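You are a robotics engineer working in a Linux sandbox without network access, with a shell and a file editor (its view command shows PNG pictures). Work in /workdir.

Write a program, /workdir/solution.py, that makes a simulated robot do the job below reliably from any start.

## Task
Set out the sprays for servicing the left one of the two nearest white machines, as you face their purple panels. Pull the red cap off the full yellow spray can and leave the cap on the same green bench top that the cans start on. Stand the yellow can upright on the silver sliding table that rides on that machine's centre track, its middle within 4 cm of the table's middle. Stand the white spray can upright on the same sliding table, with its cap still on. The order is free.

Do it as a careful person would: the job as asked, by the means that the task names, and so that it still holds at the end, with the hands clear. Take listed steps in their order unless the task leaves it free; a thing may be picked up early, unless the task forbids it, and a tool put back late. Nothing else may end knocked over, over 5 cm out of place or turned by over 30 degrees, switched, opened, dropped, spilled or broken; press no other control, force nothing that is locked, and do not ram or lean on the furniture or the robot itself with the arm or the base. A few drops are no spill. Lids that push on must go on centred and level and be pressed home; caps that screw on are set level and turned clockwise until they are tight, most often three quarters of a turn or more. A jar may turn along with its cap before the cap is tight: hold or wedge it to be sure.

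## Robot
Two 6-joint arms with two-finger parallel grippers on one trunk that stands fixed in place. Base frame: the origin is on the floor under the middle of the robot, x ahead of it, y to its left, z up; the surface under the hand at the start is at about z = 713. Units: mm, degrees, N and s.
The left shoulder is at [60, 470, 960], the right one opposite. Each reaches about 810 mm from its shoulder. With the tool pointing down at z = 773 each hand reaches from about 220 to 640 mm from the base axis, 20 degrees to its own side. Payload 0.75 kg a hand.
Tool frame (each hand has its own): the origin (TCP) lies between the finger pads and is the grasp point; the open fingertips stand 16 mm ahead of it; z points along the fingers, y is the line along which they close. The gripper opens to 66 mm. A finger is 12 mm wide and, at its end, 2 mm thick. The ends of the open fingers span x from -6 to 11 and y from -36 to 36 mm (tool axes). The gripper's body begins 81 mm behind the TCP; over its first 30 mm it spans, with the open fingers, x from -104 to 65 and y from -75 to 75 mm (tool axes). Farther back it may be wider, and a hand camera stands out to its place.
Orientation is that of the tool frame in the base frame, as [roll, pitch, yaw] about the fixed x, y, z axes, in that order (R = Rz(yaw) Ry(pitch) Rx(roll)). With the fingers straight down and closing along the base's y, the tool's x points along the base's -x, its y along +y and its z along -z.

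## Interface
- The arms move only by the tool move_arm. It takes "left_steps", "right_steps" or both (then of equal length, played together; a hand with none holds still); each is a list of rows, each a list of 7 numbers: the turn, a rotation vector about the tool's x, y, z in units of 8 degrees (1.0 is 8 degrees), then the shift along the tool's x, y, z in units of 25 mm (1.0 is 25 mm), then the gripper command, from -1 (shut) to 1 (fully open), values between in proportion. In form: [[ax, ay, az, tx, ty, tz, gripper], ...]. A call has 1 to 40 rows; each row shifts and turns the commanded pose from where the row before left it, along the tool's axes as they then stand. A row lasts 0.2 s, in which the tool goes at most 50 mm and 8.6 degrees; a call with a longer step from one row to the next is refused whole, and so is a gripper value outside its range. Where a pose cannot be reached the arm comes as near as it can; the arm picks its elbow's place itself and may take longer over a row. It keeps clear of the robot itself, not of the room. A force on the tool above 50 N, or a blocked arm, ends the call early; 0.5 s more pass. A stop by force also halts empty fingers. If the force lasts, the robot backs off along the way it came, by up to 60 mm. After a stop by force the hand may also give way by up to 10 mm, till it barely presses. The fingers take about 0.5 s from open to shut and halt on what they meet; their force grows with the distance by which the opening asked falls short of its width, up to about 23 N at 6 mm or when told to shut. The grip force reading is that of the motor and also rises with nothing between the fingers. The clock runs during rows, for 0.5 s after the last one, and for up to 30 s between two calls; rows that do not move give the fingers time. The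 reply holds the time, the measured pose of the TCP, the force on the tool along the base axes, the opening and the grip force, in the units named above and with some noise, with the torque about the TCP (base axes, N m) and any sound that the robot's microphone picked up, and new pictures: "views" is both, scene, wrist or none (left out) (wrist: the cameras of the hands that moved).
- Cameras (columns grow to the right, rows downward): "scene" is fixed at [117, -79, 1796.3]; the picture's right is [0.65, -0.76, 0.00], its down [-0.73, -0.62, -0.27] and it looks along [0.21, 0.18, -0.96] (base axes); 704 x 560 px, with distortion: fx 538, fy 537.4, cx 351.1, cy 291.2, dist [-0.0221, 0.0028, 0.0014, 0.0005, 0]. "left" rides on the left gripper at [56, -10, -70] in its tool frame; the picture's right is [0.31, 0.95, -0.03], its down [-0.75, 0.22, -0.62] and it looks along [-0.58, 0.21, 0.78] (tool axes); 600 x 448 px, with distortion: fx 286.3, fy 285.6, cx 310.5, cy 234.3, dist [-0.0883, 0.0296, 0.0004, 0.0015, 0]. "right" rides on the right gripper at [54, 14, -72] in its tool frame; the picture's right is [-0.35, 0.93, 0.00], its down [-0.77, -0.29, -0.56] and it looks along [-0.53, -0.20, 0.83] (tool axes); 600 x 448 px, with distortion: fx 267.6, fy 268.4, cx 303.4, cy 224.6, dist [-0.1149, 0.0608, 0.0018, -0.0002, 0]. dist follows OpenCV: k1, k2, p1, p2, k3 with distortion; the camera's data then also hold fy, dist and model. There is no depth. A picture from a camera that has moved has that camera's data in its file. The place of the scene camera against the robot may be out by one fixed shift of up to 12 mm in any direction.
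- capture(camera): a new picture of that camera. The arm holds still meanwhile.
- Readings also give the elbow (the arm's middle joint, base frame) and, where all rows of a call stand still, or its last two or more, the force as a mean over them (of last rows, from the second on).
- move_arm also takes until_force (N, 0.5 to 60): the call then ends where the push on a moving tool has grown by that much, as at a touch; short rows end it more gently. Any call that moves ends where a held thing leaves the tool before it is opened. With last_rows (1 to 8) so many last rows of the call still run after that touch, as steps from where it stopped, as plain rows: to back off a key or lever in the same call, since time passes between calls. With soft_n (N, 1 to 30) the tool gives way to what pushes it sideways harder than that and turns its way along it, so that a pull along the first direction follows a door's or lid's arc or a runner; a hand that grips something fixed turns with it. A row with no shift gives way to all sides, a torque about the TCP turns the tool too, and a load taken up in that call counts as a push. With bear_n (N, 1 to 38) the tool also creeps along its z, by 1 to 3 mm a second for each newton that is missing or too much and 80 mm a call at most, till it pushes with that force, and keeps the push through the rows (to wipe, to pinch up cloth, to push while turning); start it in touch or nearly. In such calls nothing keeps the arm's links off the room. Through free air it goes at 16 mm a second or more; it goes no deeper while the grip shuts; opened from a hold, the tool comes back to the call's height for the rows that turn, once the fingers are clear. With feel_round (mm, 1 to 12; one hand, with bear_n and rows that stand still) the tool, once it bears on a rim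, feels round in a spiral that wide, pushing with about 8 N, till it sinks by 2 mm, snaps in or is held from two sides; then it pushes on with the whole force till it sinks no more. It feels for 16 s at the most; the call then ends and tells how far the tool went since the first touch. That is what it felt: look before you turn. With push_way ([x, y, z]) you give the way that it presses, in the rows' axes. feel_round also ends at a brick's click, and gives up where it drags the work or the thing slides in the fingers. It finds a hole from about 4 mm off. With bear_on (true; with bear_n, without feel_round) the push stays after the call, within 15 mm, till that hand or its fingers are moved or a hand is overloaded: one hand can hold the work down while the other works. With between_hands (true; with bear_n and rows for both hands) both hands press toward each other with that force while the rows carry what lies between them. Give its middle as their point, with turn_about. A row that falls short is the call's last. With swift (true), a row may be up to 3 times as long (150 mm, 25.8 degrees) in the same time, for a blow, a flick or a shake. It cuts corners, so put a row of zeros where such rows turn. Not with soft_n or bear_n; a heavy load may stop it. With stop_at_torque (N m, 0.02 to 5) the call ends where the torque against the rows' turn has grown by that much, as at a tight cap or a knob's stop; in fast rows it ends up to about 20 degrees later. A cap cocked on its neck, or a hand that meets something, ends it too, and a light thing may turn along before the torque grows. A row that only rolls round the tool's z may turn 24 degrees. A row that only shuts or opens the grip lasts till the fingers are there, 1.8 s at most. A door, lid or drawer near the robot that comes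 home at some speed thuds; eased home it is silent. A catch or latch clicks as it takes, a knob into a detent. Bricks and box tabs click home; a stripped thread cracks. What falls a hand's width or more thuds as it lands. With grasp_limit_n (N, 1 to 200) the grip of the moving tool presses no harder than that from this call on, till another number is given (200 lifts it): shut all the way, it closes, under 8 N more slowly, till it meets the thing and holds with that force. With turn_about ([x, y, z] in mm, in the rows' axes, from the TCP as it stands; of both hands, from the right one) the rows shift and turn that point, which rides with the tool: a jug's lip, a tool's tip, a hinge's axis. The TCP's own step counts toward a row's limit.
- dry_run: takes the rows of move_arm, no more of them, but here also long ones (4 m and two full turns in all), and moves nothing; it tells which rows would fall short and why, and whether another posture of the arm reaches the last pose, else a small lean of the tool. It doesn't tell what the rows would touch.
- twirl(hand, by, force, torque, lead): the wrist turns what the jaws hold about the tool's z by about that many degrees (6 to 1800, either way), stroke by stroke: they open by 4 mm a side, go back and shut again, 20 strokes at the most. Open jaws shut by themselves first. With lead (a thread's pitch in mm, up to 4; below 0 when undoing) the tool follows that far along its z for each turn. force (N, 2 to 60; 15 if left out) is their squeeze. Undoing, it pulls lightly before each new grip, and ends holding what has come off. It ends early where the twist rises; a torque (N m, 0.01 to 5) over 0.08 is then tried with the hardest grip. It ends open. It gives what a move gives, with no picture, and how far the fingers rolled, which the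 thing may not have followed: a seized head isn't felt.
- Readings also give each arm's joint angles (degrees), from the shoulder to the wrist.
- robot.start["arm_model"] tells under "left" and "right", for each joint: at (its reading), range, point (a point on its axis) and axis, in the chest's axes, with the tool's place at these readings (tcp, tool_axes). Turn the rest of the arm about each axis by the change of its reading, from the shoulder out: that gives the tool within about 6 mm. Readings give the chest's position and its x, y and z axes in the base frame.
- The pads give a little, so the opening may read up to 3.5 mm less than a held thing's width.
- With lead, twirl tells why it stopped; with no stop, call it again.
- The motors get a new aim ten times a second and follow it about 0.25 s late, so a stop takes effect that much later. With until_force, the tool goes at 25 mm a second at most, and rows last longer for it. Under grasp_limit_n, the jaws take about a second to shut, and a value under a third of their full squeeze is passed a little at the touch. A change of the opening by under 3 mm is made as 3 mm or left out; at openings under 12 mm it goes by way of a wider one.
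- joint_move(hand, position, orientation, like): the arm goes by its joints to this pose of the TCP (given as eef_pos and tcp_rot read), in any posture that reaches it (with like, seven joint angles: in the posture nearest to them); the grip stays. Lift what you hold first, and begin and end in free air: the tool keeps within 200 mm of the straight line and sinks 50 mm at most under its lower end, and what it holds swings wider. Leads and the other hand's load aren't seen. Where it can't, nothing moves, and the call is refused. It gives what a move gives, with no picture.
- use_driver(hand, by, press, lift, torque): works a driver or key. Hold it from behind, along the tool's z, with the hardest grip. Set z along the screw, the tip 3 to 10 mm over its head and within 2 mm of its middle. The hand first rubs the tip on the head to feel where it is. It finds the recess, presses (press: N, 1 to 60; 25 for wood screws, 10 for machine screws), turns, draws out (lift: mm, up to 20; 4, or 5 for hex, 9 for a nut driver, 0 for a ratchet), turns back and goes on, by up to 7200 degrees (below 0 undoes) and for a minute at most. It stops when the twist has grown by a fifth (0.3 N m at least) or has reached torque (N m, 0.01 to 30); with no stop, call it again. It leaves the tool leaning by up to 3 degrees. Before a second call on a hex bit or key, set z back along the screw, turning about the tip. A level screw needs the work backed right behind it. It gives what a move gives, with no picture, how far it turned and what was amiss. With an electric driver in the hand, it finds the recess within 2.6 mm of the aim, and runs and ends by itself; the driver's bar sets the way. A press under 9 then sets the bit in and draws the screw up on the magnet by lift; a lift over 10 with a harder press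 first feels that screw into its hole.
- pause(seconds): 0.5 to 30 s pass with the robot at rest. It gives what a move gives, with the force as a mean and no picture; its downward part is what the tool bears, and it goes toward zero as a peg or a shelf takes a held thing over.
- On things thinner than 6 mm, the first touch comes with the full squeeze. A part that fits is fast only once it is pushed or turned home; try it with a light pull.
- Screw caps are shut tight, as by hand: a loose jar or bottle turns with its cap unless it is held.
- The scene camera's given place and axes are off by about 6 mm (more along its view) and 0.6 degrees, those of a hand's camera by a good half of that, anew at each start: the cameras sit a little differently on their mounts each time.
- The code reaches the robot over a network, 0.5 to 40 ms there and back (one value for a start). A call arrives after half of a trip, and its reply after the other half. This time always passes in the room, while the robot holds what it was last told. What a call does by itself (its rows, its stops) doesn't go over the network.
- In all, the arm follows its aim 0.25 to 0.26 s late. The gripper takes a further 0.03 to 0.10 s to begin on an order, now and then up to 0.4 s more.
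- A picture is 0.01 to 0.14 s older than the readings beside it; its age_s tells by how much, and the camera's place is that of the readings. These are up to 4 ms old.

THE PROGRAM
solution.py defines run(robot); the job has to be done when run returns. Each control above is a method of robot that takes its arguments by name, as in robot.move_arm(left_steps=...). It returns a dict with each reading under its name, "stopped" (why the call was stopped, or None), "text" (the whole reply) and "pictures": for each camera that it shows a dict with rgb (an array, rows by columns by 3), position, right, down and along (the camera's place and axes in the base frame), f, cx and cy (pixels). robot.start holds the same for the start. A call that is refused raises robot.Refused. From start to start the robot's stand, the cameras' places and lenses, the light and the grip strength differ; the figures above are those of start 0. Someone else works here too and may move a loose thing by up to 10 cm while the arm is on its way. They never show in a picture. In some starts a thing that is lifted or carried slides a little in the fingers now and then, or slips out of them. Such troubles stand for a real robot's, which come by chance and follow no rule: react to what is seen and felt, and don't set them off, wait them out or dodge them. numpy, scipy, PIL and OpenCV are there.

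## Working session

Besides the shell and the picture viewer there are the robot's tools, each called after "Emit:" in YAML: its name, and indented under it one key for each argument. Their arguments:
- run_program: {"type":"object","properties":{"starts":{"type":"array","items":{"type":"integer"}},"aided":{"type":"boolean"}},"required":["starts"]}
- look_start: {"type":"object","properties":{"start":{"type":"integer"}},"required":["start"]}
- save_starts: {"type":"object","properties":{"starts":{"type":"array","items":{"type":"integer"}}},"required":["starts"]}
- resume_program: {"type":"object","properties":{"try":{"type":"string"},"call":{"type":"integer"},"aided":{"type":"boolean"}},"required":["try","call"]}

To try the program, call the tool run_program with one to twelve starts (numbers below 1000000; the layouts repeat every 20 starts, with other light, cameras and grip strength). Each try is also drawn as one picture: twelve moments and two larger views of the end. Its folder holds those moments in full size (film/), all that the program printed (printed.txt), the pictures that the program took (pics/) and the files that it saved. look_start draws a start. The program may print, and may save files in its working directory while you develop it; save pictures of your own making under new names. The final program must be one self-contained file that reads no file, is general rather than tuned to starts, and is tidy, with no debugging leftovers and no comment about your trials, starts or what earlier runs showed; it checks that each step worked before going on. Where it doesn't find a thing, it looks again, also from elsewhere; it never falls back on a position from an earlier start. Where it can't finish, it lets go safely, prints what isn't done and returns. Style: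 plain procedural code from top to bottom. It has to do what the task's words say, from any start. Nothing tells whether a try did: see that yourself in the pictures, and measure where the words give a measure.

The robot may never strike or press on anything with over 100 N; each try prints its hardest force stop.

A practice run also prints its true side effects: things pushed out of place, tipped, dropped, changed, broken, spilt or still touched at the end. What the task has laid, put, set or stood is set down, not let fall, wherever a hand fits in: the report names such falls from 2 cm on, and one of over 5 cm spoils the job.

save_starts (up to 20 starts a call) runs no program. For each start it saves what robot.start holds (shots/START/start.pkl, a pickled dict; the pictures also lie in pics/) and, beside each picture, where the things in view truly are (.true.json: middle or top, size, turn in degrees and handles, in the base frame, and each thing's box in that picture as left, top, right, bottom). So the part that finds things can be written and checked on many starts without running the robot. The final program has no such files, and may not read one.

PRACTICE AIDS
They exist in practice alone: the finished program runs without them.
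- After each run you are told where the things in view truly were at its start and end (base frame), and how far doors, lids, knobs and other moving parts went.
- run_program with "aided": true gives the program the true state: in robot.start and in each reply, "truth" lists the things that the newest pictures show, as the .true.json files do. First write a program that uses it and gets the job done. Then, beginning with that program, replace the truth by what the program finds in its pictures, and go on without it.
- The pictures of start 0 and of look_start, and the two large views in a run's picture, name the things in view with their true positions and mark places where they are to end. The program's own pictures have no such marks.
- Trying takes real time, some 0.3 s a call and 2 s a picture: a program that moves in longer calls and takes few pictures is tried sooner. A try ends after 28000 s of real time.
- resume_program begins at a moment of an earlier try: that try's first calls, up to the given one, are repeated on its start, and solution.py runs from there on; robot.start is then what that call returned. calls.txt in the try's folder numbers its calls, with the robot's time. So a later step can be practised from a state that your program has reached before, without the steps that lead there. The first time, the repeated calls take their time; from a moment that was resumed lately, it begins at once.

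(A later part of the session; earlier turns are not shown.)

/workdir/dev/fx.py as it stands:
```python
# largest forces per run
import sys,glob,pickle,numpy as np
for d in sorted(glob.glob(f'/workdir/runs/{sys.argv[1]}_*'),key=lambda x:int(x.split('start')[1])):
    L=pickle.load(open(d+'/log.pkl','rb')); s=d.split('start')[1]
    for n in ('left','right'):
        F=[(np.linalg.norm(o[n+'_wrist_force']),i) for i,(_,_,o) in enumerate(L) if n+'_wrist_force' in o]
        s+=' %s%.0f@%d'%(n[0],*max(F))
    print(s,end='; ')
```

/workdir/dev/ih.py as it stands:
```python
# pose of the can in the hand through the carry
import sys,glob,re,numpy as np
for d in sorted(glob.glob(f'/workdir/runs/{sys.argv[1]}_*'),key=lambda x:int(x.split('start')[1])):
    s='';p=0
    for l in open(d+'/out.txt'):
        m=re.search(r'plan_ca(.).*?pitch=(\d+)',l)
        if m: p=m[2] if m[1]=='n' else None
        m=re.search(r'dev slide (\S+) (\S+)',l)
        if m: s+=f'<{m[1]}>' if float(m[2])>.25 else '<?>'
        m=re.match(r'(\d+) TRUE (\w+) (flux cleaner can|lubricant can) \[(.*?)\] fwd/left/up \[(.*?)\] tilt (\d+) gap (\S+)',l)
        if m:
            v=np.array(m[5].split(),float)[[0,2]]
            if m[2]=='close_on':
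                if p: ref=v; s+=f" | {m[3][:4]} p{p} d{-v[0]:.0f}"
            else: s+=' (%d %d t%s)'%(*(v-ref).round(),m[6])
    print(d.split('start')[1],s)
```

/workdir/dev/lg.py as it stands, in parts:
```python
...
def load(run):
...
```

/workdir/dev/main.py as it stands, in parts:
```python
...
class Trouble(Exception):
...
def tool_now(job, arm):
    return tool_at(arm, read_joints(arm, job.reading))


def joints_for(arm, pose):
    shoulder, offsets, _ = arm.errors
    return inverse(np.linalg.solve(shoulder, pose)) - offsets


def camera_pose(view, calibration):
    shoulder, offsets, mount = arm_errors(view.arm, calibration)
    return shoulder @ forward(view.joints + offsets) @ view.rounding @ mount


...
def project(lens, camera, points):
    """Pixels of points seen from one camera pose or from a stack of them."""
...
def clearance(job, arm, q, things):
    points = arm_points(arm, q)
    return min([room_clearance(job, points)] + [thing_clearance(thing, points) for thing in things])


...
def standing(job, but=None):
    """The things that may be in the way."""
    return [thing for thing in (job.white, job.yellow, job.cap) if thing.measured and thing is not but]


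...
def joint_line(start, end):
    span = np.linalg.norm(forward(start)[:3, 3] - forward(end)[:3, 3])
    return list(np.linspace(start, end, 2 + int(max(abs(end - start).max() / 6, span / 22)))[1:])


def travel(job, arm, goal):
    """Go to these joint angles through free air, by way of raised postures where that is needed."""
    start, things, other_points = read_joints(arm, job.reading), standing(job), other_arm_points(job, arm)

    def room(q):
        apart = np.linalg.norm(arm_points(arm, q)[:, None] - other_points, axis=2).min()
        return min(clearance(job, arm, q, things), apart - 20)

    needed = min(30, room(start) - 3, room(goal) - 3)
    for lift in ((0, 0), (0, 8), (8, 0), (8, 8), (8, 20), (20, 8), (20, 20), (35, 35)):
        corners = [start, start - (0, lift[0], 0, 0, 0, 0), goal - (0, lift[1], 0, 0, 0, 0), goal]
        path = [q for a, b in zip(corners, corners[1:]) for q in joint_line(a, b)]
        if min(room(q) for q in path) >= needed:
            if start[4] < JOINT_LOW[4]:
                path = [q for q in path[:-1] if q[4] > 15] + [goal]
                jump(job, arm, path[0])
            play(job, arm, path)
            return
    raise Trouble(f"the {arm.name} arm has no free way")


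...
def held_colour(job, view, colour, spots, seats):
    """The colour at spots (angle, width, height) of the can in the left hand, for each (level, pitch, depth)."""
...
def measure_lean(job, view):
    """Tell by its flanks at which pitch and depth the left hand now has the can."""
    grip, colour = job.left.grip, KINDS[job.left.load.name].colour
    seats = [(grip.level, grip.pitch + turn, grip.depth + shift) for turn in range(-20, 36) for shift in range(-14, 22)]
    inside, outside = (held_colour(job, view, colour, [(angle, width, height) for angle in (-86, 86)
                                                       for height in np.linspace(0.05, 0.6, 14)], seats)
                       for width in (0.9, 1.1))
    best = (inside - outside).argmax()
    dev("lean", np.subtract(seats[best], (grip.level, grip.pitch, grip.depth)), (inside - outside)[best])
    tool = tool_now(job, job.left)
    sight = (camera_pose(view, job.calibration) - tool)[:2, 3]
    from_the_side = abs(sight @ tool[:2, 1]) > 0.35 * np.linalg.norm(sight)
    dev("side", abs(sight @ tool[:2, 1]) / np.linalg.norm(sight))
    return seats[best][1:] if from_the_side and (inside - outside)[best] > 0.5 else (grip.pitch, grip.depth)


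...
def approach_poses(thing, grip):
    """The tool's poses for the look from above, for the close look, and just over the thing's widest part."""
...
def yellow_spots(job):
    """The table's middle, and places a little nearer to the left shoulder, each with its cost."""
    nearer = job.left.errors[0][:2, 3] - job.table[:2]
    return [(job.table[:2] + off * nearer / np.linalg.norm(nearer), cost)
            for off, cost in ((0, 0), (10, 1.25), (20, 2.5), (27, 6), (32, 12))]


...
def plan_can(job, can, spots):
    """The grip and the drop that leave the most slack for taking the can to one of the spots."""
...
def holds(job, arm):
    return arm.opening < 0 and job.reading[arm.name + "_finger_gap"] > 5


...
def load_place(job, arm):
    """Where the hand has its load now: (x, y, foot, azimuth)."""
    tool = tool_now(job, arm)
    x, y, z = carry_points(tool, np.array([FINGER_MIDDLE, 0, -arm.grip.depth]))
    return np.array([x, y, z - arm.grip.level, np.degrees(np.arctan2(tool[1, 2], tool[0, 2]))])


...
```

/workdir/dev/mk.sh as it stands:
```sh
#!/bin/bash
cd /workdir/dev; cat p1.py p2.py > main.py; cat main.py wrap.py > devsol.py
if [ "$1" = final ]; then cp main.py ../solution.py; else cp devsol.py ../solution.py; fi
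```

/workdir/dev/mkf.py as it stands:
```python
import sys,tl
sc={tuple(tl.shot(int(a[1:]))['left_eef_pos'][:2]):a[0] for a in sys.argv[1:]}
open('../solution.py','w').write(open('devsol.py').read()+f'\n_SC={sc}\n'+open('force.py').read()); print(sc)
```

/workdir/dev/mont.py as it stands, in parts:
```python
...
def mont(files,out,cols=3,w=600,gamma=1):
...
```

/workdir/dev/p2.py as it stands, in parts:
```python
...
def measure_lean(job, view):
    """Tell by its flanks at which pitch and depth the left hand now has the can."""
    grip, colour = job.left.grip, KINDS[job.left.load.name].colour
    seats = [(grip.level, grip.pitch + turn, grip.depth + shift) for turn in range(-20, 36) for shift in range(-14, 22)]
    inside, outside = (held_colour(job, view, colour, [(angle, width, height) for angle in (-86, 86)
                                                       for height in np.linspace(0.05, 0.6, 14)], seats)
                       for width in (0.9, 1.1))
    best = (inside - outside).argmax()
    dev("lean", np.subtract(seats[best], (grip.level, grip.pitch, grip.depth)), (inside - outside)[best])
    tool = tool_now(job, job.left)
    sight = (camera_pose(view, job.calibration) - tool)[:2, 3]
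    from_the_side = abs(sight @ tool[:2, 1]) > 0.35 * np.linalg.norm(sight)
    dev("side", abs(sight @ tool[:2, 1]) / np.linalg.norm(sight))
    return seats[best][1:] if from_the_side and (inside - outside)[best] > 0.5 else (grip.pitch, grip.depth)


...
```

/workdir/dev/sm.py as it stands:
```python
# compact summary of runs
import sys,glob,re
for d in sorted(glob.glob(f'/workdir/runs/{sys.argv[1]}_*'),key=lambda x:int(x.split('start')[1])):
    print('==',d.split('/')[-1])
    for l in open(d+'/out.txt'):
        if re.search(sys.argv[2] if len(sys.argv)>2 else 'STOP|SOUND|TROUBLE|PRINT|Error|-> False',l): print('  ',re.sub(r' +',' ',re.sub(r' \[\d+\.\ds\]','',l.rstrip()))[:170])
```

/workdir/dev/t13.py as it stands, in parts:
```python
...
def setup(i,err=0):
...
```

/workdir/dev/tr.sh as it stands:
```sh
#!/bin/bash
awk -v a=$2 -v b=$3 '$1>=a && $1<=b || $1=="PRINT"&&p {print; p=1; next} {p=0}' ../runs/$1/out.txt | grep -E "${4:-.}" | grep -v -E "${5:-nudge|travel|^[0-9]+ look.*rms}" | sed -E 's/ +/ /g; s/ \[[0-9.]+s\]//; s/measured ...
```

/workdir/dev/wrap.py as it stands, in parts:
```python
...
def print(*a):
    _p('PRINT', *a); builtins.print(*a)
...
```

Emit:
run_program:
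  starts: [36,32,30,26,23,35]
  aided: true

```text
start 36: the program ran to its end; ended at 333 s after 226 calls; force stops 0; side effects: none; picture: runs/026_start36/film.png
truly, at the start (base frame, mm): lubricant can middle [295.0, -169.0, 906.0], turned -87.0 degrees; first finished robot table middle [614.0, 31.0, 990.0], slid to 0.0 (shut 0.0, open 306.0); flux cleaner can middle [316.0, 13.0, 881.0], turned -167.0 degrees; can cap middle [295.0, -169.0, 1011.0], turned -87.0 degrees; first finished robot emergency stop middle [433.0, 250.0, 937.0], slid to 0.0 (shut 0.0, open 8.0); first finished robot start button middle [409.0, 250.0, 875.0], slid to -0.0 (shut 0.0, open 4.0); second finished robot emergency stop middle [398.0, -764.0, 937.0], slid to 0.0 (shut 0.0, open 8.0); second finished robot start button middle [374.0, -764.0, 875.0], slid to -0.0 (shut 0.0, open 4.0); iron heater unit middle [608.0, -393.0, 872.0], turned 4.0 degrees
truly, at the end (base frame, mm): lubricant can middle [599.0, 45.0, 1118.0], turned -25.0 degrees; first finished robot table middle [614.0, 31.0, 990.0], slid to 0.0 (shut 0.0, open 306.0); flux cleaner can middle [616.0, 167.0, 1092.0], turned -144.0 degrees; first finished robot emergency stop middle [433.0, 250.0, 937.0], slid to 0.0 (shut 0.0, open 8.0); second finished robot emergency stop middle [398.0, -764.0, 937.0], slid to 0.0 (shut 0.0, open 8.0); first finished robot start button middle [409.0, 250.0, 875.0], slid to -0.0 (shut 0.0, open 4.0); can cap middle [308.0, -294.0, 811.0], turned -87.0 degrees; can cap middle [616.0, 167.0, 1171.0], turned -144.0 degrees
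truly, parts that move: first finished robot table slides from 0 (shut) to 306 (open) mm: 0 at the start, 0 to 0 on the way, 0 at the end; first finished robot emergency stop slides from 0 (shut) to 8 (open) mm: 0 at the start, 0 to 0 on the way, 0 at the end; first finished robot start button slides from 0 (shut) to 4 (open) mm: -0 at the start, -0 to -0 on the way, -0 at the end; second finished robot emergency stop slides from 0 (shut) to 8 (open) mm: 0 at the start, 0 to 0 on the way, 0 at the end; second finished robot start button slides from 0 (shut) to 4 (open) mm: -0 at the start, -0 to -0 on the way, -0 at the end; first finished robot tool slide slides from 0 (shut) to 74 (open) mm: 0 at the start, 0 to 0 on the way, 0 at the end
scenario S
Done: both cans stand on the table, the cap on the bench.

start 32: the program ran to its end; ended at 365 s after 222 calls; force stops 0; side effects: none; picture: runs/026_start32/film.png
truly, at the start (base frame, mm): lubricant can middle [288.0, -89.0, 818.0], turned -65.0 degrees; first finished robot table middle [571.0, 67.0, 888.0], slid to 0.0 (shut 0.0, open 272.0); flux cleaner can middle [311.0, 72.0, 795.0], turned -169.0 degrees; can cap middle [288.0, -89.0, 915.0], turned -65.0 degrees; can cap middle [311.0, 72.0, 868.0], turned -169.0 degrees; first finished robot emergency stop middle [414.0, 264.0, 841.0], slid to 0.0 (shut 0.0, open 8.0); first finished robot start button middle [393.0, 265.0, 786.0], slid to -0.0 (shut 0.0, open 4.0)
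truly, at the end (base frame, mm): lubricant can middle [575.0, 64.0, 1006.0], turned -40.0 degrees; first finished robot table middle [571.0, 67.0, 888.0], slid to 0.0 (shut 0.0, open 272.0); flux cleaner can middle [510.0, -49.0, 982.0], turned -159.0 degrees; second finished robot emergency stop middle [367.0, -635.0, 841.0], slid to 0.0 (shut 0.0, open 8.0)
truly, parts that move: first finished robot table slides from 0 (shut) to 272 (open) mm: 0 at the start, 0 to 0 on the way, 0 at the end; first finished robot emergency stop slides from 0 (shut) to 8 (open) mm: 0 at the start, 0 to 0 on the way, 0 at the end; first finished robot start button slides from 0 (shut) to 4 (open) mm: -0 at the start, -0 to -0 on the way, -0 at the end; second finished robot emergency stop slides from 0 (shut) to 8 (open) mm: 0 at the start, 0 to 0 on the way, 0 at the end; first finished robot tool slide slides from 0 (shut) to 66 (open) mm: 0 at the start, 0 to 0 on the way, 0 at the end; second finished robot start button slides from 0 (shut) to 4 (open) mm: -0 at the start, -0 to -0 on the way, -0 at the end
scenario S
Done: both cans stand on the table, the cap on the bench.

start 30: the program ran to its end; ended at 378 s after 232 calls; force stops 0; side effects: none; picture: runs/026_start30/film.png
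truly, at the start (base frame, mm): lubricant can middle [309.0, -197.0, 795.0], turned -63.0 degrees; first finished robot table middle [585.0, -51.0, 864.0], slid to 0.0 (shut 0.0, open 268.0); flux cleaner can middle [321.0, -27.0, 772.0], turned 172.0 degrees; can cap middle [309.0, -197.0, 890.0], turned -63.0 degrees; can cap middle [321.0, -27.0, 843.0], turned 172.0 degrees; first finished robot emergency stop middle [447.0, 155.0, 817.0], slid to 0.0 (shut 0.0, open 7.0); first finished robot start button middle [426.0, 158.0, 763.0], slid to -0.0 (shut 0.0, open 4.0)
truly, at the end (base frame, mm): lubricant can middle [348.0, -15.0, 795.0], turned -65.0 degrees; first finished robot table middle [585.0, -51.0, 864.0], slid to 0.0 (shut 0.0, open 268.0); flux cleaner can middle [522.0, -140.0, 956.0], turned -170.0 degrees; can cap middle [522.0, -140.0, 1028.0], turned -170.0 degrees
truly, parts that move: first finished robot table slides from 0 (shut) to 268 (open) mm: 0 at the start, 0 to 0 on the way, 0 at the end; first finished robot emergency stop slides from 0 (shut) to 7 (open) mm: 0 at the start, 0 to 0 on the way, 0 at the end; first finished robot start button slides from 0 (shut) to 4 (open) mm: -0 at the start, -0 to -0 on the way, -0 at the end; first finished robot tool slide slides from 0 (shut) to 65 (open) mm: 0 at the start, 0 to 0 on the way, 0 at the end; second finished robot emergency stop slides from 0 (shut) to 7 (open) mm: 0 at the start, 0 to 0 on the way, 0 at the end
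scenario T
Trouble: the open can does not sit well in the fingers.
Trouble: the left arm has no free way.
Trouble: the left arm has no free way.
Trouble: the left arm has no free way.
Not done: the yellow can is not seen standing at the table's middle.

start 26: the program ran to its end; ended at 910 s after 472 calls; force stops 0; side effects: oil spray tipped; oil spray on the floor; oil spray cap on the floor; oil spray was dropped, not set down; oil spray cap was dropped, not set down; picture: runs/026_start26/film.png
truly, at the start (base frame, mm): lubricant can middle [420.0, 37.0, 889.0], turned -94.0 degrees; first finished robot table middle [734.0, 199.0, 969.0], slid to 0.0 (shut 0.0, open 300.0); flux cleaner can middle [445.0, 207.0, 864.0], turned 172.0 degrees; can cap middle [420.0, 37.0, 993.0], turned -94.0 degrees; can cap middle [445.0, 207.0, 942.0], turned 172.0 degrees; second finished robot emergency stop middle [463.0, -561.0, 917.0], slid to 0.0 (shut 0.0, open 8.0); second finished robot start button middle [440.0, -558.0, 857.0], slid to -0.0 (shut 0.0, open 4.0)
truly, at the end (base frame, mm): first finished robot table middle [735.0, 199.0, 969.0], slid to 0.0 (shut 0.0, open 300.0); flux cleaner can middle [722.0, 340.0, 1071.0], turned -144.0 degrees; second finished robot emergency stop middle [463.0, -561.0, 917.0], slid to 0.0 (shut 0.0, open 8.0); second finished robot start button middle [440.0, -558.0, 857.0], slid to -0.0 (shut 0.0, open 4.0); first finished robot emergency stop middle [575.0, 427.0, 917.0], slid to 0.0 (shut 0.0, open 8.0)
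truly, parts that move: first finished robot table slides from 0 (shut) to 300 (open) mm: 0 at the start, 0 to 0 on the way, 0 at the end; second finished robot emergency stop slides from 0 (shut) to 8 (open) mm: 0 at the start, 0 to 0 on the way, 0 at the end; second finished robot start button slides from 0 (shut) to 4 (open) mm: -0 at the start, -0 to -0 on the way, -0 at the end; first finished robot emergency stop slides from 0 (shut) to 8 (open) mm: 0 at the start, 0 to 0 on the way, 0 at the end; first finished robot start button slides from 0 (shut) to 4 (open) mm: -0 at the start, -0 to -0 on the way, -0 at the end; first finished robot tool slide slides from 0 (shut) to 72 (open) mm: 0 at the start, 0 to 0 on the way, 0 at the end
scenario W
Trouble: the white can does not sit well in the fingers.
Trouble: the open can has slipped.
Trouble: the open can is not seen standing anywhere.
Trouble: the open can is not seen standing anywhere.
Trouble: the open can is not seen standing anywhere.
Trouble: the red cap is not seen standing anywhere.
Not done: the red cap is not seen on the bench; the yellow can is not seen standing at the table's middle.

start 23: the program ran to its end; ended at 565 s after 411 calls; force stops 0; side effects: none; picture: runs/026_start23/film.png
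truly, at the start (base frame, mm): lubricant can middle [394.0, -96.0, 897.0], turned -73.0 degrees; first finished robot table middle [677.0, 119.0, 977.0], slid to 0.0 (shut 0.0, open 301.0); flux cleaner can middle [386.0, 80.0, 872.0], turned 166.0 degrees; first finished robot emergency stop middle [484.0, 320.0, 925.0], slid to 0.0 (shut 0.0, open 8.0); first finished robot start button middle [461.0, 319.0, 864.0], slid to -0.0 (shut 0.0, open 4.0); brown flux bottle middle [540.0, 485.0, 877.0], turned 17.0 degrees; second finished robot emergency stop middle [523.0, -674.0, 925.0], slid to 0.0 (shut 0.0, open 8.0); second finished robot start button middle [499.0, -676.0, 864.0], slid to -0.0 (shut 0.0, open 4.0); can cap middle [394.0, -96.0, 1002.0], turned -73.0 degrees; can cap middle [386.0, 80.0, 951.0], turned 166.0 degrees
truly, at the end (base frame, mm): lubricant can middle [661.0, 127.0, 1105.0], turned 2.0 degrees; first finished robot table middle [677.0, 119.0, 977.0], slid to 0.0 (shut 0.0, open 301.0); flux cleaner can middle [685.0, 248.0, 1079.0], turned -179.0 degrees; first finished robot emergency stop middle [484.0, 320.0, 925.0], slid to 0.0 (shut 0.0, open 8.0); first finished robot start button middle [461.0, 319.0, 864.0], slid to -0.0 (shut 0.0, open 4.0); second finished robot emergency stop middle [523.0, -674.0, 925.0], slid to 0.0 (shut 0.0, open 8.0); brown flux bottle middle [540.0, 485.0, 877.0], turned 17.0 degrees
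truly, parts that move: first finished robot table slides from 0 (shut) to 301 (open) mm: 0 at the start, 0 to 0 on the way, 0 at the end; first finished robot emergency stop slides from 0 (shut) to 8 (open) mm: 0 at the start, 0 to 0 on the way, 0 at the end; first finished robot start button slides from 0 (shut) to 4 (open) mm: -0 at the start, -0 to -0 on the way, -0 at the end; second finished robot emergency stop slides from 0 (shut) to 8 (open) mm: 0 at the start, 0 to 0 on the way, 0 at the end; second finished robot start button slides from 0 (shut) to 4 (open) mm: -0 at the start, -0 to -0 on the way, -0 at the end; first finished robot tool slide slides from 0 (shut) to 73 (open) mm: 0 at the start, 0 to 0 on the way, 0 at the end
scenario V
Trouble: the white can does not sit well in the fingers.
Trouble: the open can does not sit well in the fingers.
Done: both cans stand on the table, the cap on the bench.

start 35: the program ran to its end; ended at 365 s after 232 calls; force stops 0; side effects: none; picture: runs/026_start35/film.png
truly, at the start (base frame, mm): lubricant can middle [328.0, -143.0, 827.0], turned -83.0 degrees; first finished robot table middle [614.0, 12.0, 896.0], slid to 0.0 (shut 0.0, open 274.0); flux cleaner can middle [349.0, 15.0, 803.0], turned 159.0 degrees; can cap middle [328.0, -143.0, 927.0], turned -83.0 degrees; can cap middle [349.0, 15.0, 878.0], turned 159.0 degrees; first finished robot emergency stop middle [471.0, 222.0, 848.0], slid to 0.0 (shut 0.0, open 8.0); first finished robot start button middle [449.0, 224.0, 793.0], slid to -0.0 (shut 0.0, open 4.0)
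truly, at the end (base frame, mm): lubricant can middle [604.0, 20.0, 1016.0], turned -53.0 degrees; first finished robot table middle [614.0, 12.0, 896.0], slid to 0.0 (shut 0.0, open 274.0); flux cleaner can middle [554.0, -78.0, 992.0], turned 178.0 degrees; second finished robot emergency stop middle [356.0, -678.0, 848.0], slid to 0.0 (shut 0.0, open 8.0)
truly, parts that move: first finished robot table slides from 0 (shut) to 274 (open) mm: 0 at the start, 0 to 0 on the way, 0 at the end; first finished robot emergency stop slides from 0 (shut) to 8 (open) mm: 0 at the start, 0 to 0 on the way, 0 at the end; first finished robot start button slides from 0 (shut) to 4 (open) mm: -0 at the start, -0 to -0 on the way, -0 at the end; second finished robot emergency stop slides from 0 (shut) to 8 (open) mm: 0 at the start, 0 to 0 on the way, 0 at the end; first finished robot tool slide slides from 0 (shut) to 66 (open) mm: 0 at the start, 0 to 0 on the way, 0 at the end; second finished robot start button slides from 0 (shut) to 4 (open) mm: -0 at the start, -0 to -0 on the way, -0 at the end
scenario T
Done: both cans stand on the table, the cap on the bench.
```

```bash
cd /workdir/dev && python - <<'E'
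s=open('ih.py').read()
s=s.replace("        m=re.match(r'(\\d+) TRUE","""        m=re.search(r'dev lean \\[(.*?)\\] (\\S+)',l)
        if m: lean='L%.0f/%s'%(float(m[1].split()[1]),m[2][1:])
        m=re.search(r'dev side (\\S+)',l)
        if m and float(m[1])>.35: s+=lean
        m=re.match(r'(\\d+) TRUE""")
open('ih.py','w').write(s)
E
python ih.py 026; python fx.py 026; echo; python sm.py 026 'STOP|SOUND|TROUBLE' | cut -c1-120 | uniq; n=$(grep -n "does not sit" ../runs/026_start30/out.txt | head -1 | cut -d: -f1); tail -n +$((n-8)) ../runs/026_start30/out.txt | grep -v -E "nudge|fit_can|rms" | sed -E 's/ +/ /g' | cut -c1-200 | head -60
```

```text
23  | flux p8 d27 (0 0 t0)<-5>L-2/.68 (3 -61 t2)<57>L1/.63 (2 -61 t1) | flux p8 d28 (0 1 t0)<-3>L-1/.67 (-1 -2 t2)<-3>L-2/.48 (-1 -4 t4) | lubr p13 d26 (1 0 t3)<-3>L2/.83 (9 -42 t1)<45> (10 -43 t1) | lubr p13 d27 (0 0 t0)<-5>L-1/.82 (0 0 t1)<-3> (-2 -10 t5)L3/.86 (-1 -10 t5)
26  | flux p8 d28 (0 0 t1)<-4> (2 -84 t1)<81> (2 -84 t1) | flux p13 d28 (0 0 t1)<-1> (0 -1 t0)<-4> (3 -3 t3) | lubr p13 d29 (0 1 t0)<-5>L0/.84
30  | flux p8 d17 (1 -28 t2)<24>L1/.33 (0 -27 t1)<-3>L-5/.32 (1 -27 t1)<-2> (2 -28 t4) | lubr p18 d18 (46 -31 t41)<33>L35/.73 (13 -38 t11)
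32  | flux p23 d16 (1 0 t1)<-4>L-2/.56 (1 -1 t1)<-2> (-3 -5 t5) | lubr p13 d16 (1 -24 t1)<20>L0/.93 (0 -25 t1)<0>L1/.94 (2 -25 t2)<2> (1 -27 t4)L2/.96 (2 -26 t4)
35  | flux p18 d14 (0 -27 t1)<23>L-1/.56 (0 -26 t0)<-1>L-1/.43 (0 -26 t1)<0> (0 -27 t3) | lubr p8 d13 (1 -24 t1)<21>L2/.94 (0 -24 t1)<-1>L3/.92 (1 -24 t0)<-2> (3 -25 t4)L0/.96 (3 -25 t4)
36  | flux p8 d27 (0 -1 t1)<-9> (0 -3 t2)<-6>L1/.49 (2 -5 t4) | lubr p13 d24 (-3 -28 t1)<?>L-2/.96 (-3 -28 t1)<1>L-1/.95 (-4 -29 t1)<2> (2 -32 t3)L-1/.99 (3 -32 t3)
23 l32@369 r27@260; 26 l27@291 r35@246; 30 l29@145 r37@158; 32 l28@80 r26@151; 35 l29@77 r29@157; 36 l37@178 r30@146; 
== 026_start23
   78 move_to_table TROUBLE the white can does not sit well in the fingers
   SOUND 247 pop
   291 move_to_table TROUBLE the open can does not sit well in the fingers
== 026_start26
   81 move_to_table TROUBLE the white can does not sit well in the fingers
   SOUND 244 pop
   288 carry TROUBLE the open can has slipped
   288 move_to_table TROUBLE the open can has slipped
   SOUND 290 thud, thud, thud, thud
   SOUND 291 thud
   335 find TROUBLE the open can is not seen standing anywhere
   379 find TROUBLE the open can is not seen standing anywhere
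   423 find TROUBLE the open can is not seen standing anywhere
   470 find TROUBLE the red cap is not seen standing anywhere
== 026_start30
   SOUND 146 pop
   182 move_to_table TROUBLE the open can does not sit well in the fingers
   216 travel TROUBLE the left arm has no free way
   216 line_up TROUBLE the left arm has no free way
   216 take_can TROUBLE the left arm has no free way
   220 travel TROUBLE the left arm has no free way
   220 line_up TROUBLE the left arm has no free way
   220 take_can TROUBLE the left arm has no free way
   224 travel TROUBLE the left arm has no free way
   224 line_up TROUBLE the left arm has no free way
   224 take_can TROUBLE the left arm has no free way
== 026_start32
   SOUND 139 pop
== 026_start35
   SOUND 142 pop
   SOUND 144 snap
   SOUND 145 pop
== 026_start36
   SOUND 133 pop
177 set_fingers ( left -1) -> 48.80 q[ -67 59 63 -128 19 132] F[7.8, -21.6, -8.4] gap 48.8 [0.0s]
178 carry -> None [0.0s]
179 TRUE devlook lubricant can [-248.4 -1.4 100. ] fwd/left/up [ 28.3 0.6 -58.7] tilt 41 gap 50.8
180 travel ( right [ 15.3 29.7 46.9 40.6 106.7 -161.3]) -> None q[ 15 30 47 40 107 -161] F[-15.4, -4.4, -8.7] gap 66.0 [0.0s]
181 dev slide 33 0.30
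181 dev lean [ 0. 35. -8.] 0.73
181 dev side 0.53
182 carry -> None [0.0s]
182 move_to_table TROUBLE the open can does not sit well in the fingers
PRINT Trouble: the open can does not sit well in the fingers.
183 travel ( right [ 0 -28 85 0 105 0]) -> None q[ 0 -28 86 0 105 1] F[3.6, -0.8, 1.2] gap 66.0 [0.0s]
183 let_go -> None [0.0s]
184 TRUE set_down lubricant can [-259.5 44.6 127. ] fwd/left/up [ -4.7 1.5 -65. ] tilt 11 gap 50.5
185 dev -28.42 -3.16 (1.90 -4.00 -11.40)
186 dev -26.93 -2.63 (1.70 -1.60 -7.10)
187 dev -25.63 -2.05 (1.90 -2.80 -3.90)
188 dev -23.84 -1.44 (5.60 -6.60 -1.50)
189 dev -23.52 -0.86 (3.80 -2.30 1.80)
190 dev -27.70 -0.85 (3.40 -2.70 1.40)
191 dev -33.96 -0.94 (-1.00 0.80 1.00)
192 dev -37.04 -0.72 (2.00 -3.00 2.40)
193 dev -42.22 -0.69 (2.90 -3.40 2.30)
194 dev -44.16 -0.45 (2.90 -1.10 5.70)
195 dev -43.90 0.03 (2.80 -1.10 8.20)
196 dev -43.86 0.52 (-0.60 0.60 10.90)
198 set_fingers ( left 0.63) -> 54.50 q[-54 27 102 -50 22 70] F[-2.3, 3.5, 0.2] gap 54.5 [0.0s]
199 set_fingers ( left 1) -> 66.00 q[-54 27 102 -51 22 71] F[1.3, -2.0, 0.6] gap 66.0 [0.0s]
210 set_down -> None [0.1s]
211 travel ( left [ 0 -28 85 0 105 0]) -> None q[ 0 -28 86 0 105 0] F[-0.7, -2.2, -10.9] gap 66.0 [0.0s]
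211 let_go -> None [0.1s]
212 travel ( left [-22.1 20.7 80.6 -52. 82.8 -55.5]) -> None q[-22 20 81 -52 83 -56] F[-17.3, 8.1, -4.7] gap 66.0 [0.0s]
213 detect -> False {name=yellow can shape=[-253.6 34.7 27.8 224.4] foot=0.00 measured=True seen=False} [0.0s]
213 detect -> True {name=open can shape=[-239.4 8.3 27.8 224.4] foot=0.00 measured=True seen=True} [0.0s]
214 travel ( left [ 0 -28 85 0 105 0]) -> None q[ -1 -28 85 0 105 -1] F[8.4, -1.5, 9.6] gap 66.0 [0.0s]
214 find -> None [0.4s]
214 plan_can -> ({level=136.89 depth=15.00 pitch=8 part=body azimuth=-75.00 lift_at=[-239.4 48.3]} {xy=[-8.1 6.2] foot=187.82 azimuth=-53.54 exit_pitch=0}) [0.5s]
215 travel ( left [-51.2 11.9 92.7 -11.4 56.3 32.9]) -> None q[-51 11 92 -11 57 33] F[-4.0, 4.1, 0.6] gap 66.0 [0.0s]
216 detect -> True {name=open can shape=[-238.9 7.4 27.8 224.4] foot=0.00 measured=True seen=True} [0.0s]
216 travel TROUBLE the left arm has no free way
216 line_up TROUBLE the left arm has no free way
216 take_can TROUBLE the left arm has no free way
PRINT Trouble: the left arm has no free way.
217 travel ( right [ 0 -28 85 0 105 0]) -> None q[ 0 -28 86 0 105 0] F[3.8, -2.2, 1.9] gap 66.0 [0.0s]
217 let_go -> None [0.0s]
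218 travel ( left [ 0 -28 85 0 105 0]) -> None q[ -1 -28 85 0 105 0] F[3.9, -1.0, -1.0] gap 66.0 [0.0s]
218 let_go -> None [0.0s]
218 plan_can -> ({level=136.89 depth=15.00 pitch=8 part=body azimuth=-75.00 lift_at=[-238.9 47.4]} {xy=[-8.1 6.2] foot=187.83 azimuth=-53.53 exit_pitch=0}) [0.6s]
219 travel ( left [-51.2 12.1 92.4 -11.5 56.3 32.9]) -> None q[-51 11 92 -12 56 33] F[0.6, 0.5, 3.7] gap 66.0 [0.0s]
220 detect -> True {name=open can shape=[-238.9 7.7 27.8 224.4] foot=0.00 measured=True seen=True} [0.0s]
220 travel TROUBLE the left arm has no free way
220 line_up TROUBLE the left arm has no free way
220 take_can TROUBLE the left arm has no free way
PRINT Trouble: the left arm has no free way.
221 travel ( right [ 0 -28 85 0 105 0]) -> None q[ 0 -28 86 0 105 0] F[3.0, -1.6, 1.7] gap 66.0 [0.0s]
221 let_go -> None [0.0s]
222 travel ( left [ 0 -28 85 0 105 0]) -> None q[ 0 -28 86 0 105 0] F[-0.4, 1.2, -9.1] gap 66.0 [0.0s]
222 let_go -> None [0.0s]
222 plan_can -> ({level=136.89 depth=15.00 pitch=8 part=body azimuth=-75.00 lift_at=[-238.9 47.7]} {xy=[-8.2 6.2] foot=187.84 azimuth=-53.52 exit_pitch=0}) [0.6s]
223 travel ( left [-51.2 12. 92.5 -11.5 56.3 32.9]) -> None q[-51 11 93 -12 56 33] F[-7.8, 8.1, -2.6] gap 66.0 [0.0s]
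224 detect -> True {name=open can shape=[-238.8 7.6 27.8 224.4] foot=0.00 measured=True seen=True} [0.0s]
```

```bash
cd /workdir/dev && ./tr.sh 026_start35 138 150 . "XXX" ; echo; ./tr.sh 026_start26 284 300 . XXX; python - <<'E'
import pickle
for run,a,b in ((35,139,148),(26,285,294)):
  L=pickle.load(open(f'/workdir/runs/026_start{run}/log.pkl','rb'))
  for i in range(a,b):
    n,k,o=L[i]
    print(i,n,{a:(len(b) if isinstance(b,list) else b) for a,b in k.items()},o.get('left_finger_gap'),o.get('left_eef_pos'),o.get('right_eef_pos'),[(t['name'][:3],t['centre'],t['tilt']) for t in o.get('truth',[]) if 'lubr' in t['name'] or 'cap' in t['name'] and t['centre'][0]<450])
E
```

```text
138 nudge -> [ 0.7 0.6 -0.3] q[ 41 3 122 59 32 -88] F[0.6, 0.4, 5.7] gap 66.1
139 nudge -> [-1. 0.7 0.5] q[ 41 5 122 61 31 -90] F[2.6, 0.4, 6.3] gap 66.1
140 nudge -> [-1.5 0.6 -0.9] q[ 40 6 123 63 30 -93] F[2.6, 0.1, 5.7] gap 66.1
140 lower -> True
141 nudge -> [ 0.9 -1.4 -0.7] q[ 41 6 123 63 30 -93] F[3.8, 1.2, 3.0] gap 66.1
142 set_fingers ( right -1) -> 50.10 q[ 41 6 123 64 30 -93] F[-1.4, 0.1, 1.4] gap 50.1
142 close_on -> True
143 TRUE close_on lubricant can [-267.2 -184.6 112. ] fwd/left/up [ -27.1 -2.4 -103.4] tilt 0 gap 50.1
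143 TRUE close_on can cap [-269.2 -184.9 212. ] fwd/left/up [-27.4 -0.4 -3.4] tilt 0 gap 50.1
144 nudge -> [-0.8 0.7 -6.1] q[ -57 55 76 -132 44 148] F[-11.7, 19.8, 11.8] gap 52.9
146 nudge -> [1.3 0.2 0. ] q[ -57 55 77 -132 44 147] F[10.2, -16.9, -12.8] gap 52.9
147 nudge -> [-0.8 -1.2 1.9] q[ 41 0 118 50 36 -77] F[12.1, 7.9, -1.4] gap 50.1
148 carry -> None
149 carry -> None
150 TRUE set_down can cap [-267.4 -319.5 50. ] fwd/left/up [-27. -0.8 -3.4] tilt 1 gap 50.1

284 nudge -> [ 0.8 -0.9 1.5] q[-24 25 102 -88 69 126] F[-0.5, -1.5, -8.9] gap 66.0
285 nudge -> [ 0.4 -1.2 0.1] q[-24 24 102 -88 69 125] F[-1.7, 1.5, -8.9] gap 66.0
286 nudge -> [-0.1 -1. 0.7] q[-24 23 101 -87 69 123] F[-2.1, 0.5, -8.2] gap 66.0
287 set_fingers ( left -1) -> 23.60 q[-24 23 101 -87 69 123] F[1.2, -0.7, -2.6] gap 23.6
288 carry TROUBLE the open can has slipped
288 move_to_table TROUBLE the open can has slipped
PRINT Trouble: the open can has slipped.
289 travel ( right [ 0 -28 85 0 105 0]) -> None q[ 1 -27 84 0 105 1] F[6.8, 0.9, 6.4] gap 65.7
289 let_go -> None
290 set_fingers ( left 1) -> 66.00 q[-24 11 82 -77 72 92] F[0.0, -1.5, -6.4] gap 66.0
292 travel ( left [ 0 -28 85 0 105 0]) -> None q[ 0 -27 84 0 105 -1] F[8.0, 0.4, 9.7] gap 66.0
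292 let_go -> None
293 travel ( left [-10.7 9.3 56.5 -44.9 104.2 -46.3]) -> None q[-10 9 57 -45 105 -47] F[-0.4, -0.4, -0.2] gap 66.0
294 look ( left) -> view n133 rms 0.17 f10 s 1.036 [ -0.4 733.1 190.1 767.9 -5.9] [-2.4 -0.5 -2. 0.1 0.3 -0. -0.4 -0.2 -0.4 -0.8 -0.7 -1.4 3
294 detect -> False {name=yellow can shape=[-300.2 -91. 33.1 244.9] foot=0.00  seen=False}
294 detect -> False {name=open can shape=[-300.2 -91. 33.1 244.9] foot=0.00  seen=False}
295 travel ( left [-56.7 -24.1 121.8 -66.6 20.8 -52.9]) -> None q[-56 -23 121 -68 21 -52] F[8.7, -8.5, 4.0] gap 66.0
296 look ( left) -> view n77 rms 0.39 f10 s 1.035 [ -0.2 732.4 190. 768.3 -5.9] [-2.4 -0.9 -2.1 0.2 0.4 -0. -0.4 -0.4 -0.3 -0.8 -0.7 -1.4 3.
296 detect -> False {name=yellow can shape=[-300.2 -91. 33.1 244.9] foot=0.00  seen=False}
296 detect -> False {name=open can shape=[-300.2 -91. 33.1 244.9] foot=0.00  seen=False}
297 travel ( left [-22.7 -0.3 94.1 -70.8 81.1 -45.9]) -> None q[-23 -1 95 -71 81 -46] F[-10.6, 3.4, -8.1] gap 66.0
298 look ( left) -> view n61 rms 0.36 f10 s 1.034 [ -0.2 732.4 190. 768.3 -5.9] [-2.4 -0.9 -2.1 0.2 0.4 -0. -0.4 -0.4 -0.3 -0.8 -0.7 -1.5 3.
298 detect -> False {name=yellow can shape=[-300.2 -91. 33.1 244.9] foot=0.00  seen=False}
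298 detect -> False {name=open can shape=[-300.2 -91. 33.1 244.9] foot=0.00  seen=False}
299 travel ( left [ 0 -28 85 0 105 0]) -> None q[ 0 -28 86 0 105 -1] F[2.4, -1.2, -2.3] gap 66.0
300 travel ( right [ 61.8 14.2 46.5 -13.1 90.8 -37.8]) -> None q[ 62 14 47 -13 91 -37] F[3.1, 7.0, 6.5] gap 65.7
139 move_arm {'right_steps': 1} 52.9 [342.7, -150.2, 860.6] [329.4, -121.8, 931.2] [('lub', [328.0, -143.0, 827.0], 0), ('can', [328.0, -143.0, 927.0], 0)]
140 move_arm {'right_steps': 1} 52.9 [342.7, -150.2, 860.6] [329.7, -122.1, 922.8] [('lub', [328.0, -143.0, 827.0], 0), ('can', [328.0, -143.0, 927.0], 0)]
141 move_arm {'right_steps': 1} 52.9 [342.7, -150.2, 860.6] [327.6, -119.9, 922.6] [('lub', [328.0, -143.0, 827.0], 0), ('can', [328.0, -143.0, 927.0], 0)]
142 move_arm {'right_steps': 4} 52.9 [342.4, -150.3, 860.7] [326.8, -119.5, 922.8] [('lub', [328.0, -142.0, 827.0], 0), ('can', [326.0, -142.0, 927.0], 0)]
143 dev {'camera': 'right'} None None None [('lub', [328.0, -142.0, 827.0], 0), ('can', [326.0, -142.0, 927.0], 0)]
144 move_arm {'left_steps': 2} 52.9 [343.6, -151.1, 860.7] [328.2, -120.8, 922.8] [('lub', [328.0, -144.0, 827.0], 0), ('can', [327.0, -143.0, 927.0], 0)]
145 move_arm {'right_steps': 15} 52.9 [342.6, -152.6, 860.7] [331.0, -118.3, 980.0] [('lub', [328.0, -145.0, 827.0], 0), ('can', [330.0, -143.0, 983.0], 1)]
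146 move_arm {'left_steps': 2} 52.9 [341.5, -150.5, 860.6] [330.8, -118.4, 980.7] [('lub', [327.0, -143.0, 827.0], 0), ('can', [330.0, -143.0, 984.0], 1)]
147 move_arm {'right_steps': 1} 52.9 [341.3, -150.3, 860.6] [329.9, -118.1, 979.5] [('lub', [326.0, -142.0, 827.0], 0), ('can', [329.0, -143.0, 982.0], 1)]
285 move_arm {'left_steps': 1} 66.0 [421.6, 109.5, 985.6] [602.3, -117.0, 1190.9] [('lub', [428.0, 137.0, 889.0], 0), ('can', [415.0, -95.0, 794.0], 0)]
286 move_arm {'left_steps': 1} 66.0 [422.1, 109.2, 993.8] [602.3, -117.0, 1190.9] [('lub', [428.0, 137.0, 889.0], 0), ('can', [415.0, -95.0, 794.0], 0)]
287 move_arm {'left_steps': 4} 23.6 [422.8, 108.8, 994.7] [602.3, -117.0, 1190.9] [('lub', [428.0, 137.0, 889.0], 0), ('can', [415.0, -95.0, 794.0], 0)]
288 move_arm {'left_steps': 17} 5.0 [423.4, 109.1, 1168.1] [602.3, -117.0, 1191.0] [('lub', [429.0, 136.0, 1058.0], 1), ('can', [415.0, -95.0, 794.0], 0)]
289 move_arm {'right_steps': 24} 5.0 [423.4, 109.1, 1168.3] [289.1, -468.4, 1226.6] [('lub', [429.0, 137.0, 1058.0], 1), ('can', [415.0, -95.0, 794.0], 0)]
290 move_arm {'left_steps': 4} 66.0 [420.3, 110.3, 1180.4] [289.1, -468.5, 1226.6] [('lub', [181.0, -61.0, 109.0], 86)]
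291 move_arm {'left_steps': 13} 66.0 [422.3, 110.7, 1305.9] [289.1, -468.5, 1226.6] [('lub', [879.0, -283.0, 28.0], 90)]
292 move_arm {'left_steps': 20} 66.0 [288.0, 469.0, 1226.7] [289.1, -468.5, 1226.6] [('lub', [879.0, -283.0, 28.0], 90)]
293 move_arm {'left_steps': 14} 66.0 [417.5, 265.8, 1226.9] [289.1, -468.6, 1226.6] [('lub', [879.0, -283.0, 28.0], 90)]
```

```bash
cd /workdir/dev && grep -h -E "set_fingers \( (left|right) -1\)" ../runs/0{19,20}_*/out.txt | awk '{print $7}' | sort -n | head -5 | tr '\n' ' '; cat > t33.py <<'E'
from t13 import *
np.set_printoptions(precision=0,suppress=True,linewidth=200)
job=setup(10); job.white.shape[:2]=(-70,-88); job.white.foot=job.table[2]
job.yellow.name='open can'; job.yellow.shape=np.array([-238.9,7.4,27.8,224.4])
g,d=M.plan_can(job,job.yellow,M.yellow_spots(job)); print(g)
start=np.array([-51,11,93,-11,57,33.]); goal=M.joints_for(job.left,M.approach_poses(job.yellow,g)[1]); print(goal)
for lift in ((0, 0), (0, 8), (8, 0), (8, 8), (8, 20), (20, 8), (20, 20), (35, 35)):
    c=[start, start - (0, lift[0], 0, 0, 0, 0), goal - (0, lift[1], 0, 0, 0, 0), goal]
    path = [q for a, b in zip(c, c[1:]) for q in M.joint_line(a, b)]
    print(lift,np.array([M.clearance(job,job.left,q,M.standing(job)) for q in path]))
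E
python t33.py
```

```text
0.00 0.00 0.00 0.00 45.10 namespace(level=np.float64(136.886), depth=np.float64(15.0), pitch=13, part='body', azimuth=np.float64(-75.0), lift_at=array([-239.,   47.]))
[ -42.   29.  124. -133.   57.  160.]
(0, 0) [66. 64. 58. 53. 50. 49. 49. 50. 47. 43. 39. 37. 37. 37. 34. 27. 20. 12.  6.  5. 11. 21. 25. 25.]
(0, 8) [66. 64. 58. 53. 49. 48. 48. 48. 49. 49. 48. 46. 43. 39. 34. 35. 37. 38. 39. 39. 37. 34. 30. 23. 22. 24. 25.]
(8, 0) [ 75.  86. 102. 117. 104.  91.  78.  66.  56.  54.  48.  48.  48.  48.  46.  43.  38.  33.  26.  18.  11.   5.   4.  10.  21.  25.  25.]
(8, 8) [ 75.  86. 102. 117. 107.  97.  87.  78.  71.  66.  62.  60.  58.  57.  57.  57.  57.  57.  57.  56.  55.  52.  49.  44.  37.  30.  23.  22.  24.  25.]
(8, 20) [ 75.  86. 102. 117. 111. 106. 100.  96.  94.  93.  94.  96.  99. 102. 107. 107. 102.  97.  93.  90.  88.  88.  90.  94.  99. 103. 100.  86.  65.  43.  25.  22.  23.  25.]
(20, 8) [ 76.  94. 114. 133. 152. 172. 190. 209. 194. 180. 169. 158. 148. 138. 130. 123. 117. 111. 107. 103.  94.  89.  85.  83.  79.  71.  62.  52.  40.  30.  23.  22.  24.  25.]
(20, 20) [ 76.  94. 114. 133. 152. 172. 190. 209. 198. 188. 180. 174. 169. 164. 161. 153. 146. 140. 134. 129. 124. 120. 115. 109. 104. 100.  97.  94.  99. 103. 100.  86.  65.  43.  25.  22.  23.  25.]
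(35, 35) [ 77.  97. 118. 139. 160. 180. 201. 220. 240. 259. 278. 296. 313. 302. 291. 282. 273. 265. 257. 249. 242. 236. 230. 225. 221. 216. 213. 209. 205. 200. 195. 189. 183. 177. 170. 153. 137. 122. 106.
 104. 103. 100.  86.  65.  43.  25.  22.  23.  25.]
```

```bash
cd /workdir/dev && python - <<'E'
s=open('p2.py').read()
def rep(a,b,n=1):
    global s
    assert s.count(a)==n,(a,s.count(a)); s=s.replace(a,b)
rep("    needed = min(30, room(start) - 3, room(goal) - 3)\n","    at_ends = min(room(start), room(goal))\n    needed = min(30, at_ends - 3, 0.7 * at_ends)\n")
rep('_finger_gap"] > 5','_finger_gap"] > 1')
rep("for turn in range(-20, 36)","for turn in range(-20, 46)")
open('p2.py','w').write(s)
E
./mk.sh; cat > t34.py <<'E'
import pickle,sys,glob,numpy as np,cv2,mont
import main as M
from types import SimpleNamespace as NS
def load(f):
    d=pickle.load(open(f,'rb')); v=d['view']; v.colours={k:c.astype(np.float32) for k,c in v.colours.items()}
    return NS(reading=d['reading'],calibration=d['calibration'],left=d['left']),v
def crop(job,v,im):
    p=M.load_place(job,job.left); px=M.project(v.arm.lens,M.camera_pose(v,job.calibration),np.array([[p[0],p[1],p[2]+100]]))[0]
    return cv2.resize(cv2.getRectSubPix(im,(200,200),tuple(map(float,px))),(400,400),interpolation=cv2.INTER_CUBIC)
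if __name__=='__main__':
    a=[];b=[]
    for n in sys.argv[1:]:
        r,i=n.split(':'); job,v=load(sorted(glob.glob(f'/workdir/runs/{r}/lean*.pkl'))[int(i)])
        a.append(crop(job,v,np.clip(v.image[...,::-1]*1.3,0,255).astype(np.uint8)))
        b.append(crop(job,v,(255*np.dstack([v.colours[k] for k in ('pale','green','red')])).astype(np.uint8)))
    mont.mont(a+b,'/workdir/v/a.png',len(a),320)
E
python t34.py 026_start30:0 026_start30:1 026_start35:1 026_start32:0 026_start36:2
```

```text
(no output)
```

View /workdir/v/a.png

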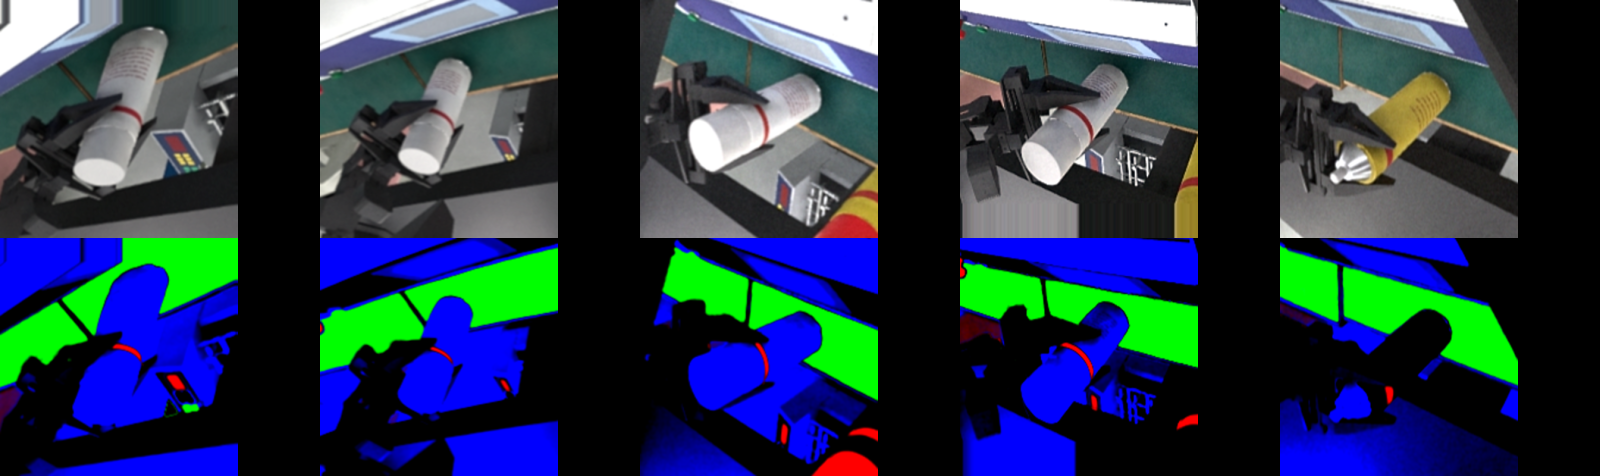

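```bash
cd /workdir/dev && cat > t35.py <<'E'
from t34 import *
for pat in sys.argv[1:]:
 for f in sorted(glob.glob(f'/workdir/runs/{pat}_*/lean*.pkl')):
    job,v=load(f); grip=job.left.grip
    if job.left.load.name!='white can': continue
    tool=M.tool_now(job,job.left); sight=(M.camera_pose(v,job.calibration)-tool)[:2,3]; side=abs(sight@tool[:2,1])/np.linalg.norm(sight)
    if side<.3: continue
    s=f'{f[14:-4]} side {side:.2f}'
    for off in (0,12,25):
        T=np.array([(t,sh) for t in range(-20,46) for sh in range(-14,22)])
        seats=[(grip.level,grip.pitch-off+t,grip.depth+sh) for t,sh in T]
        i,o=(M.held_colour(job,v,'pale',[(a,w,h) for a in (-86,86) for h in np.linspace(.05,.6,14)],seats) for w in (.9,1.1))
        sc=i-o; b=sc.argmax(); up=sc[(abs(T[:,0])<=3)&(abs(T[:,1])<=6)].max()
        s+=f' | {off}: {T[b]} {sc[b]:.2f} up {up:.2f}'
    print(s)
E
python t35.py 026
```

```text
026_start23/lean063 side 0.69 | 0: [-2 -2] 0.67 up 0.67 | 12: [10 -3] 0.68 up 0.40 | 25: [23 -2] 0.64 up 0.12
026_start23/lean078 side 0.83 | 0: [1 1] 0.63 up 0.63 | 12: [11 -3] 0.64 up 0.07 | 25: [26  1] 0.63 up 0.16
026_start23/lean154 side 0.56 | 0: [2 5] 0.68 up 0.68 | 12: [ 9 -1] 0.65 up 0.48 | 25: [22 -1] 0.64 up 0.18
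026_start23/lean158 side 0.88 | 0: [-1  0] 0.48 up 0.48 | 12: [11  0] 0.48 up 0.26 | 25: [23  0] 0.46 up 0.16
026_start30/lean059 side 0.64 | 0: [1 8] 0.33 up 0.31 | 12: [13  7] 0.33 up 0.29 | 25: [ 15 -13] 0.29 up 0.04
026_start30/lean063 side 0.50 | 0: [-4  7] 0.32 up 0.28 | 12: [1 0] 0.31 up 0.31 | 25: [-20   4] 0.30 up 0.11
026_start32/lean054 side 0.72 | 0: [-2 -3] 0.55 up 0.55 | 12: [10 -3] 0.55 up 0.21 | 25: [23 -3] 0.55 up 0.08
026_start35/lean060 side 0.66 | 0: [-1 -1] 0.55 up 0.55 | 12: [ 9 -4] 0.56 up 0.29 | 25: [23 -2] 0.53 up 0.03
026_start35/lean064 side 0.49 | 0: [-1  0] 0.43 up 0.43 | 12: [11  0] 0.42 up 0.31 | 25: [27  6] 0.37 up 0.03
026_start36/lean058 side 0.71 | 0: [ 1 -3] 0.49 up 0.49 | 12: [14 -2] 0.49 up 0.31 | 25: [27 -2] 0.48 up 0.30
```

```bash
cd /workdir/dev && sed -i 's/(inside - outside)\[best\] > 0.5 else/(inside - outside)[best] > 0.4 else/' p2.py && ./mk.sh && python mkf.py W26 T30 W31 V28
```

```text
{(285.8, 210.3): 'W', (289.6, 20.0): 'T', (285.4, 54.6): 'W', (280.4, 76.4): 'V'}
```

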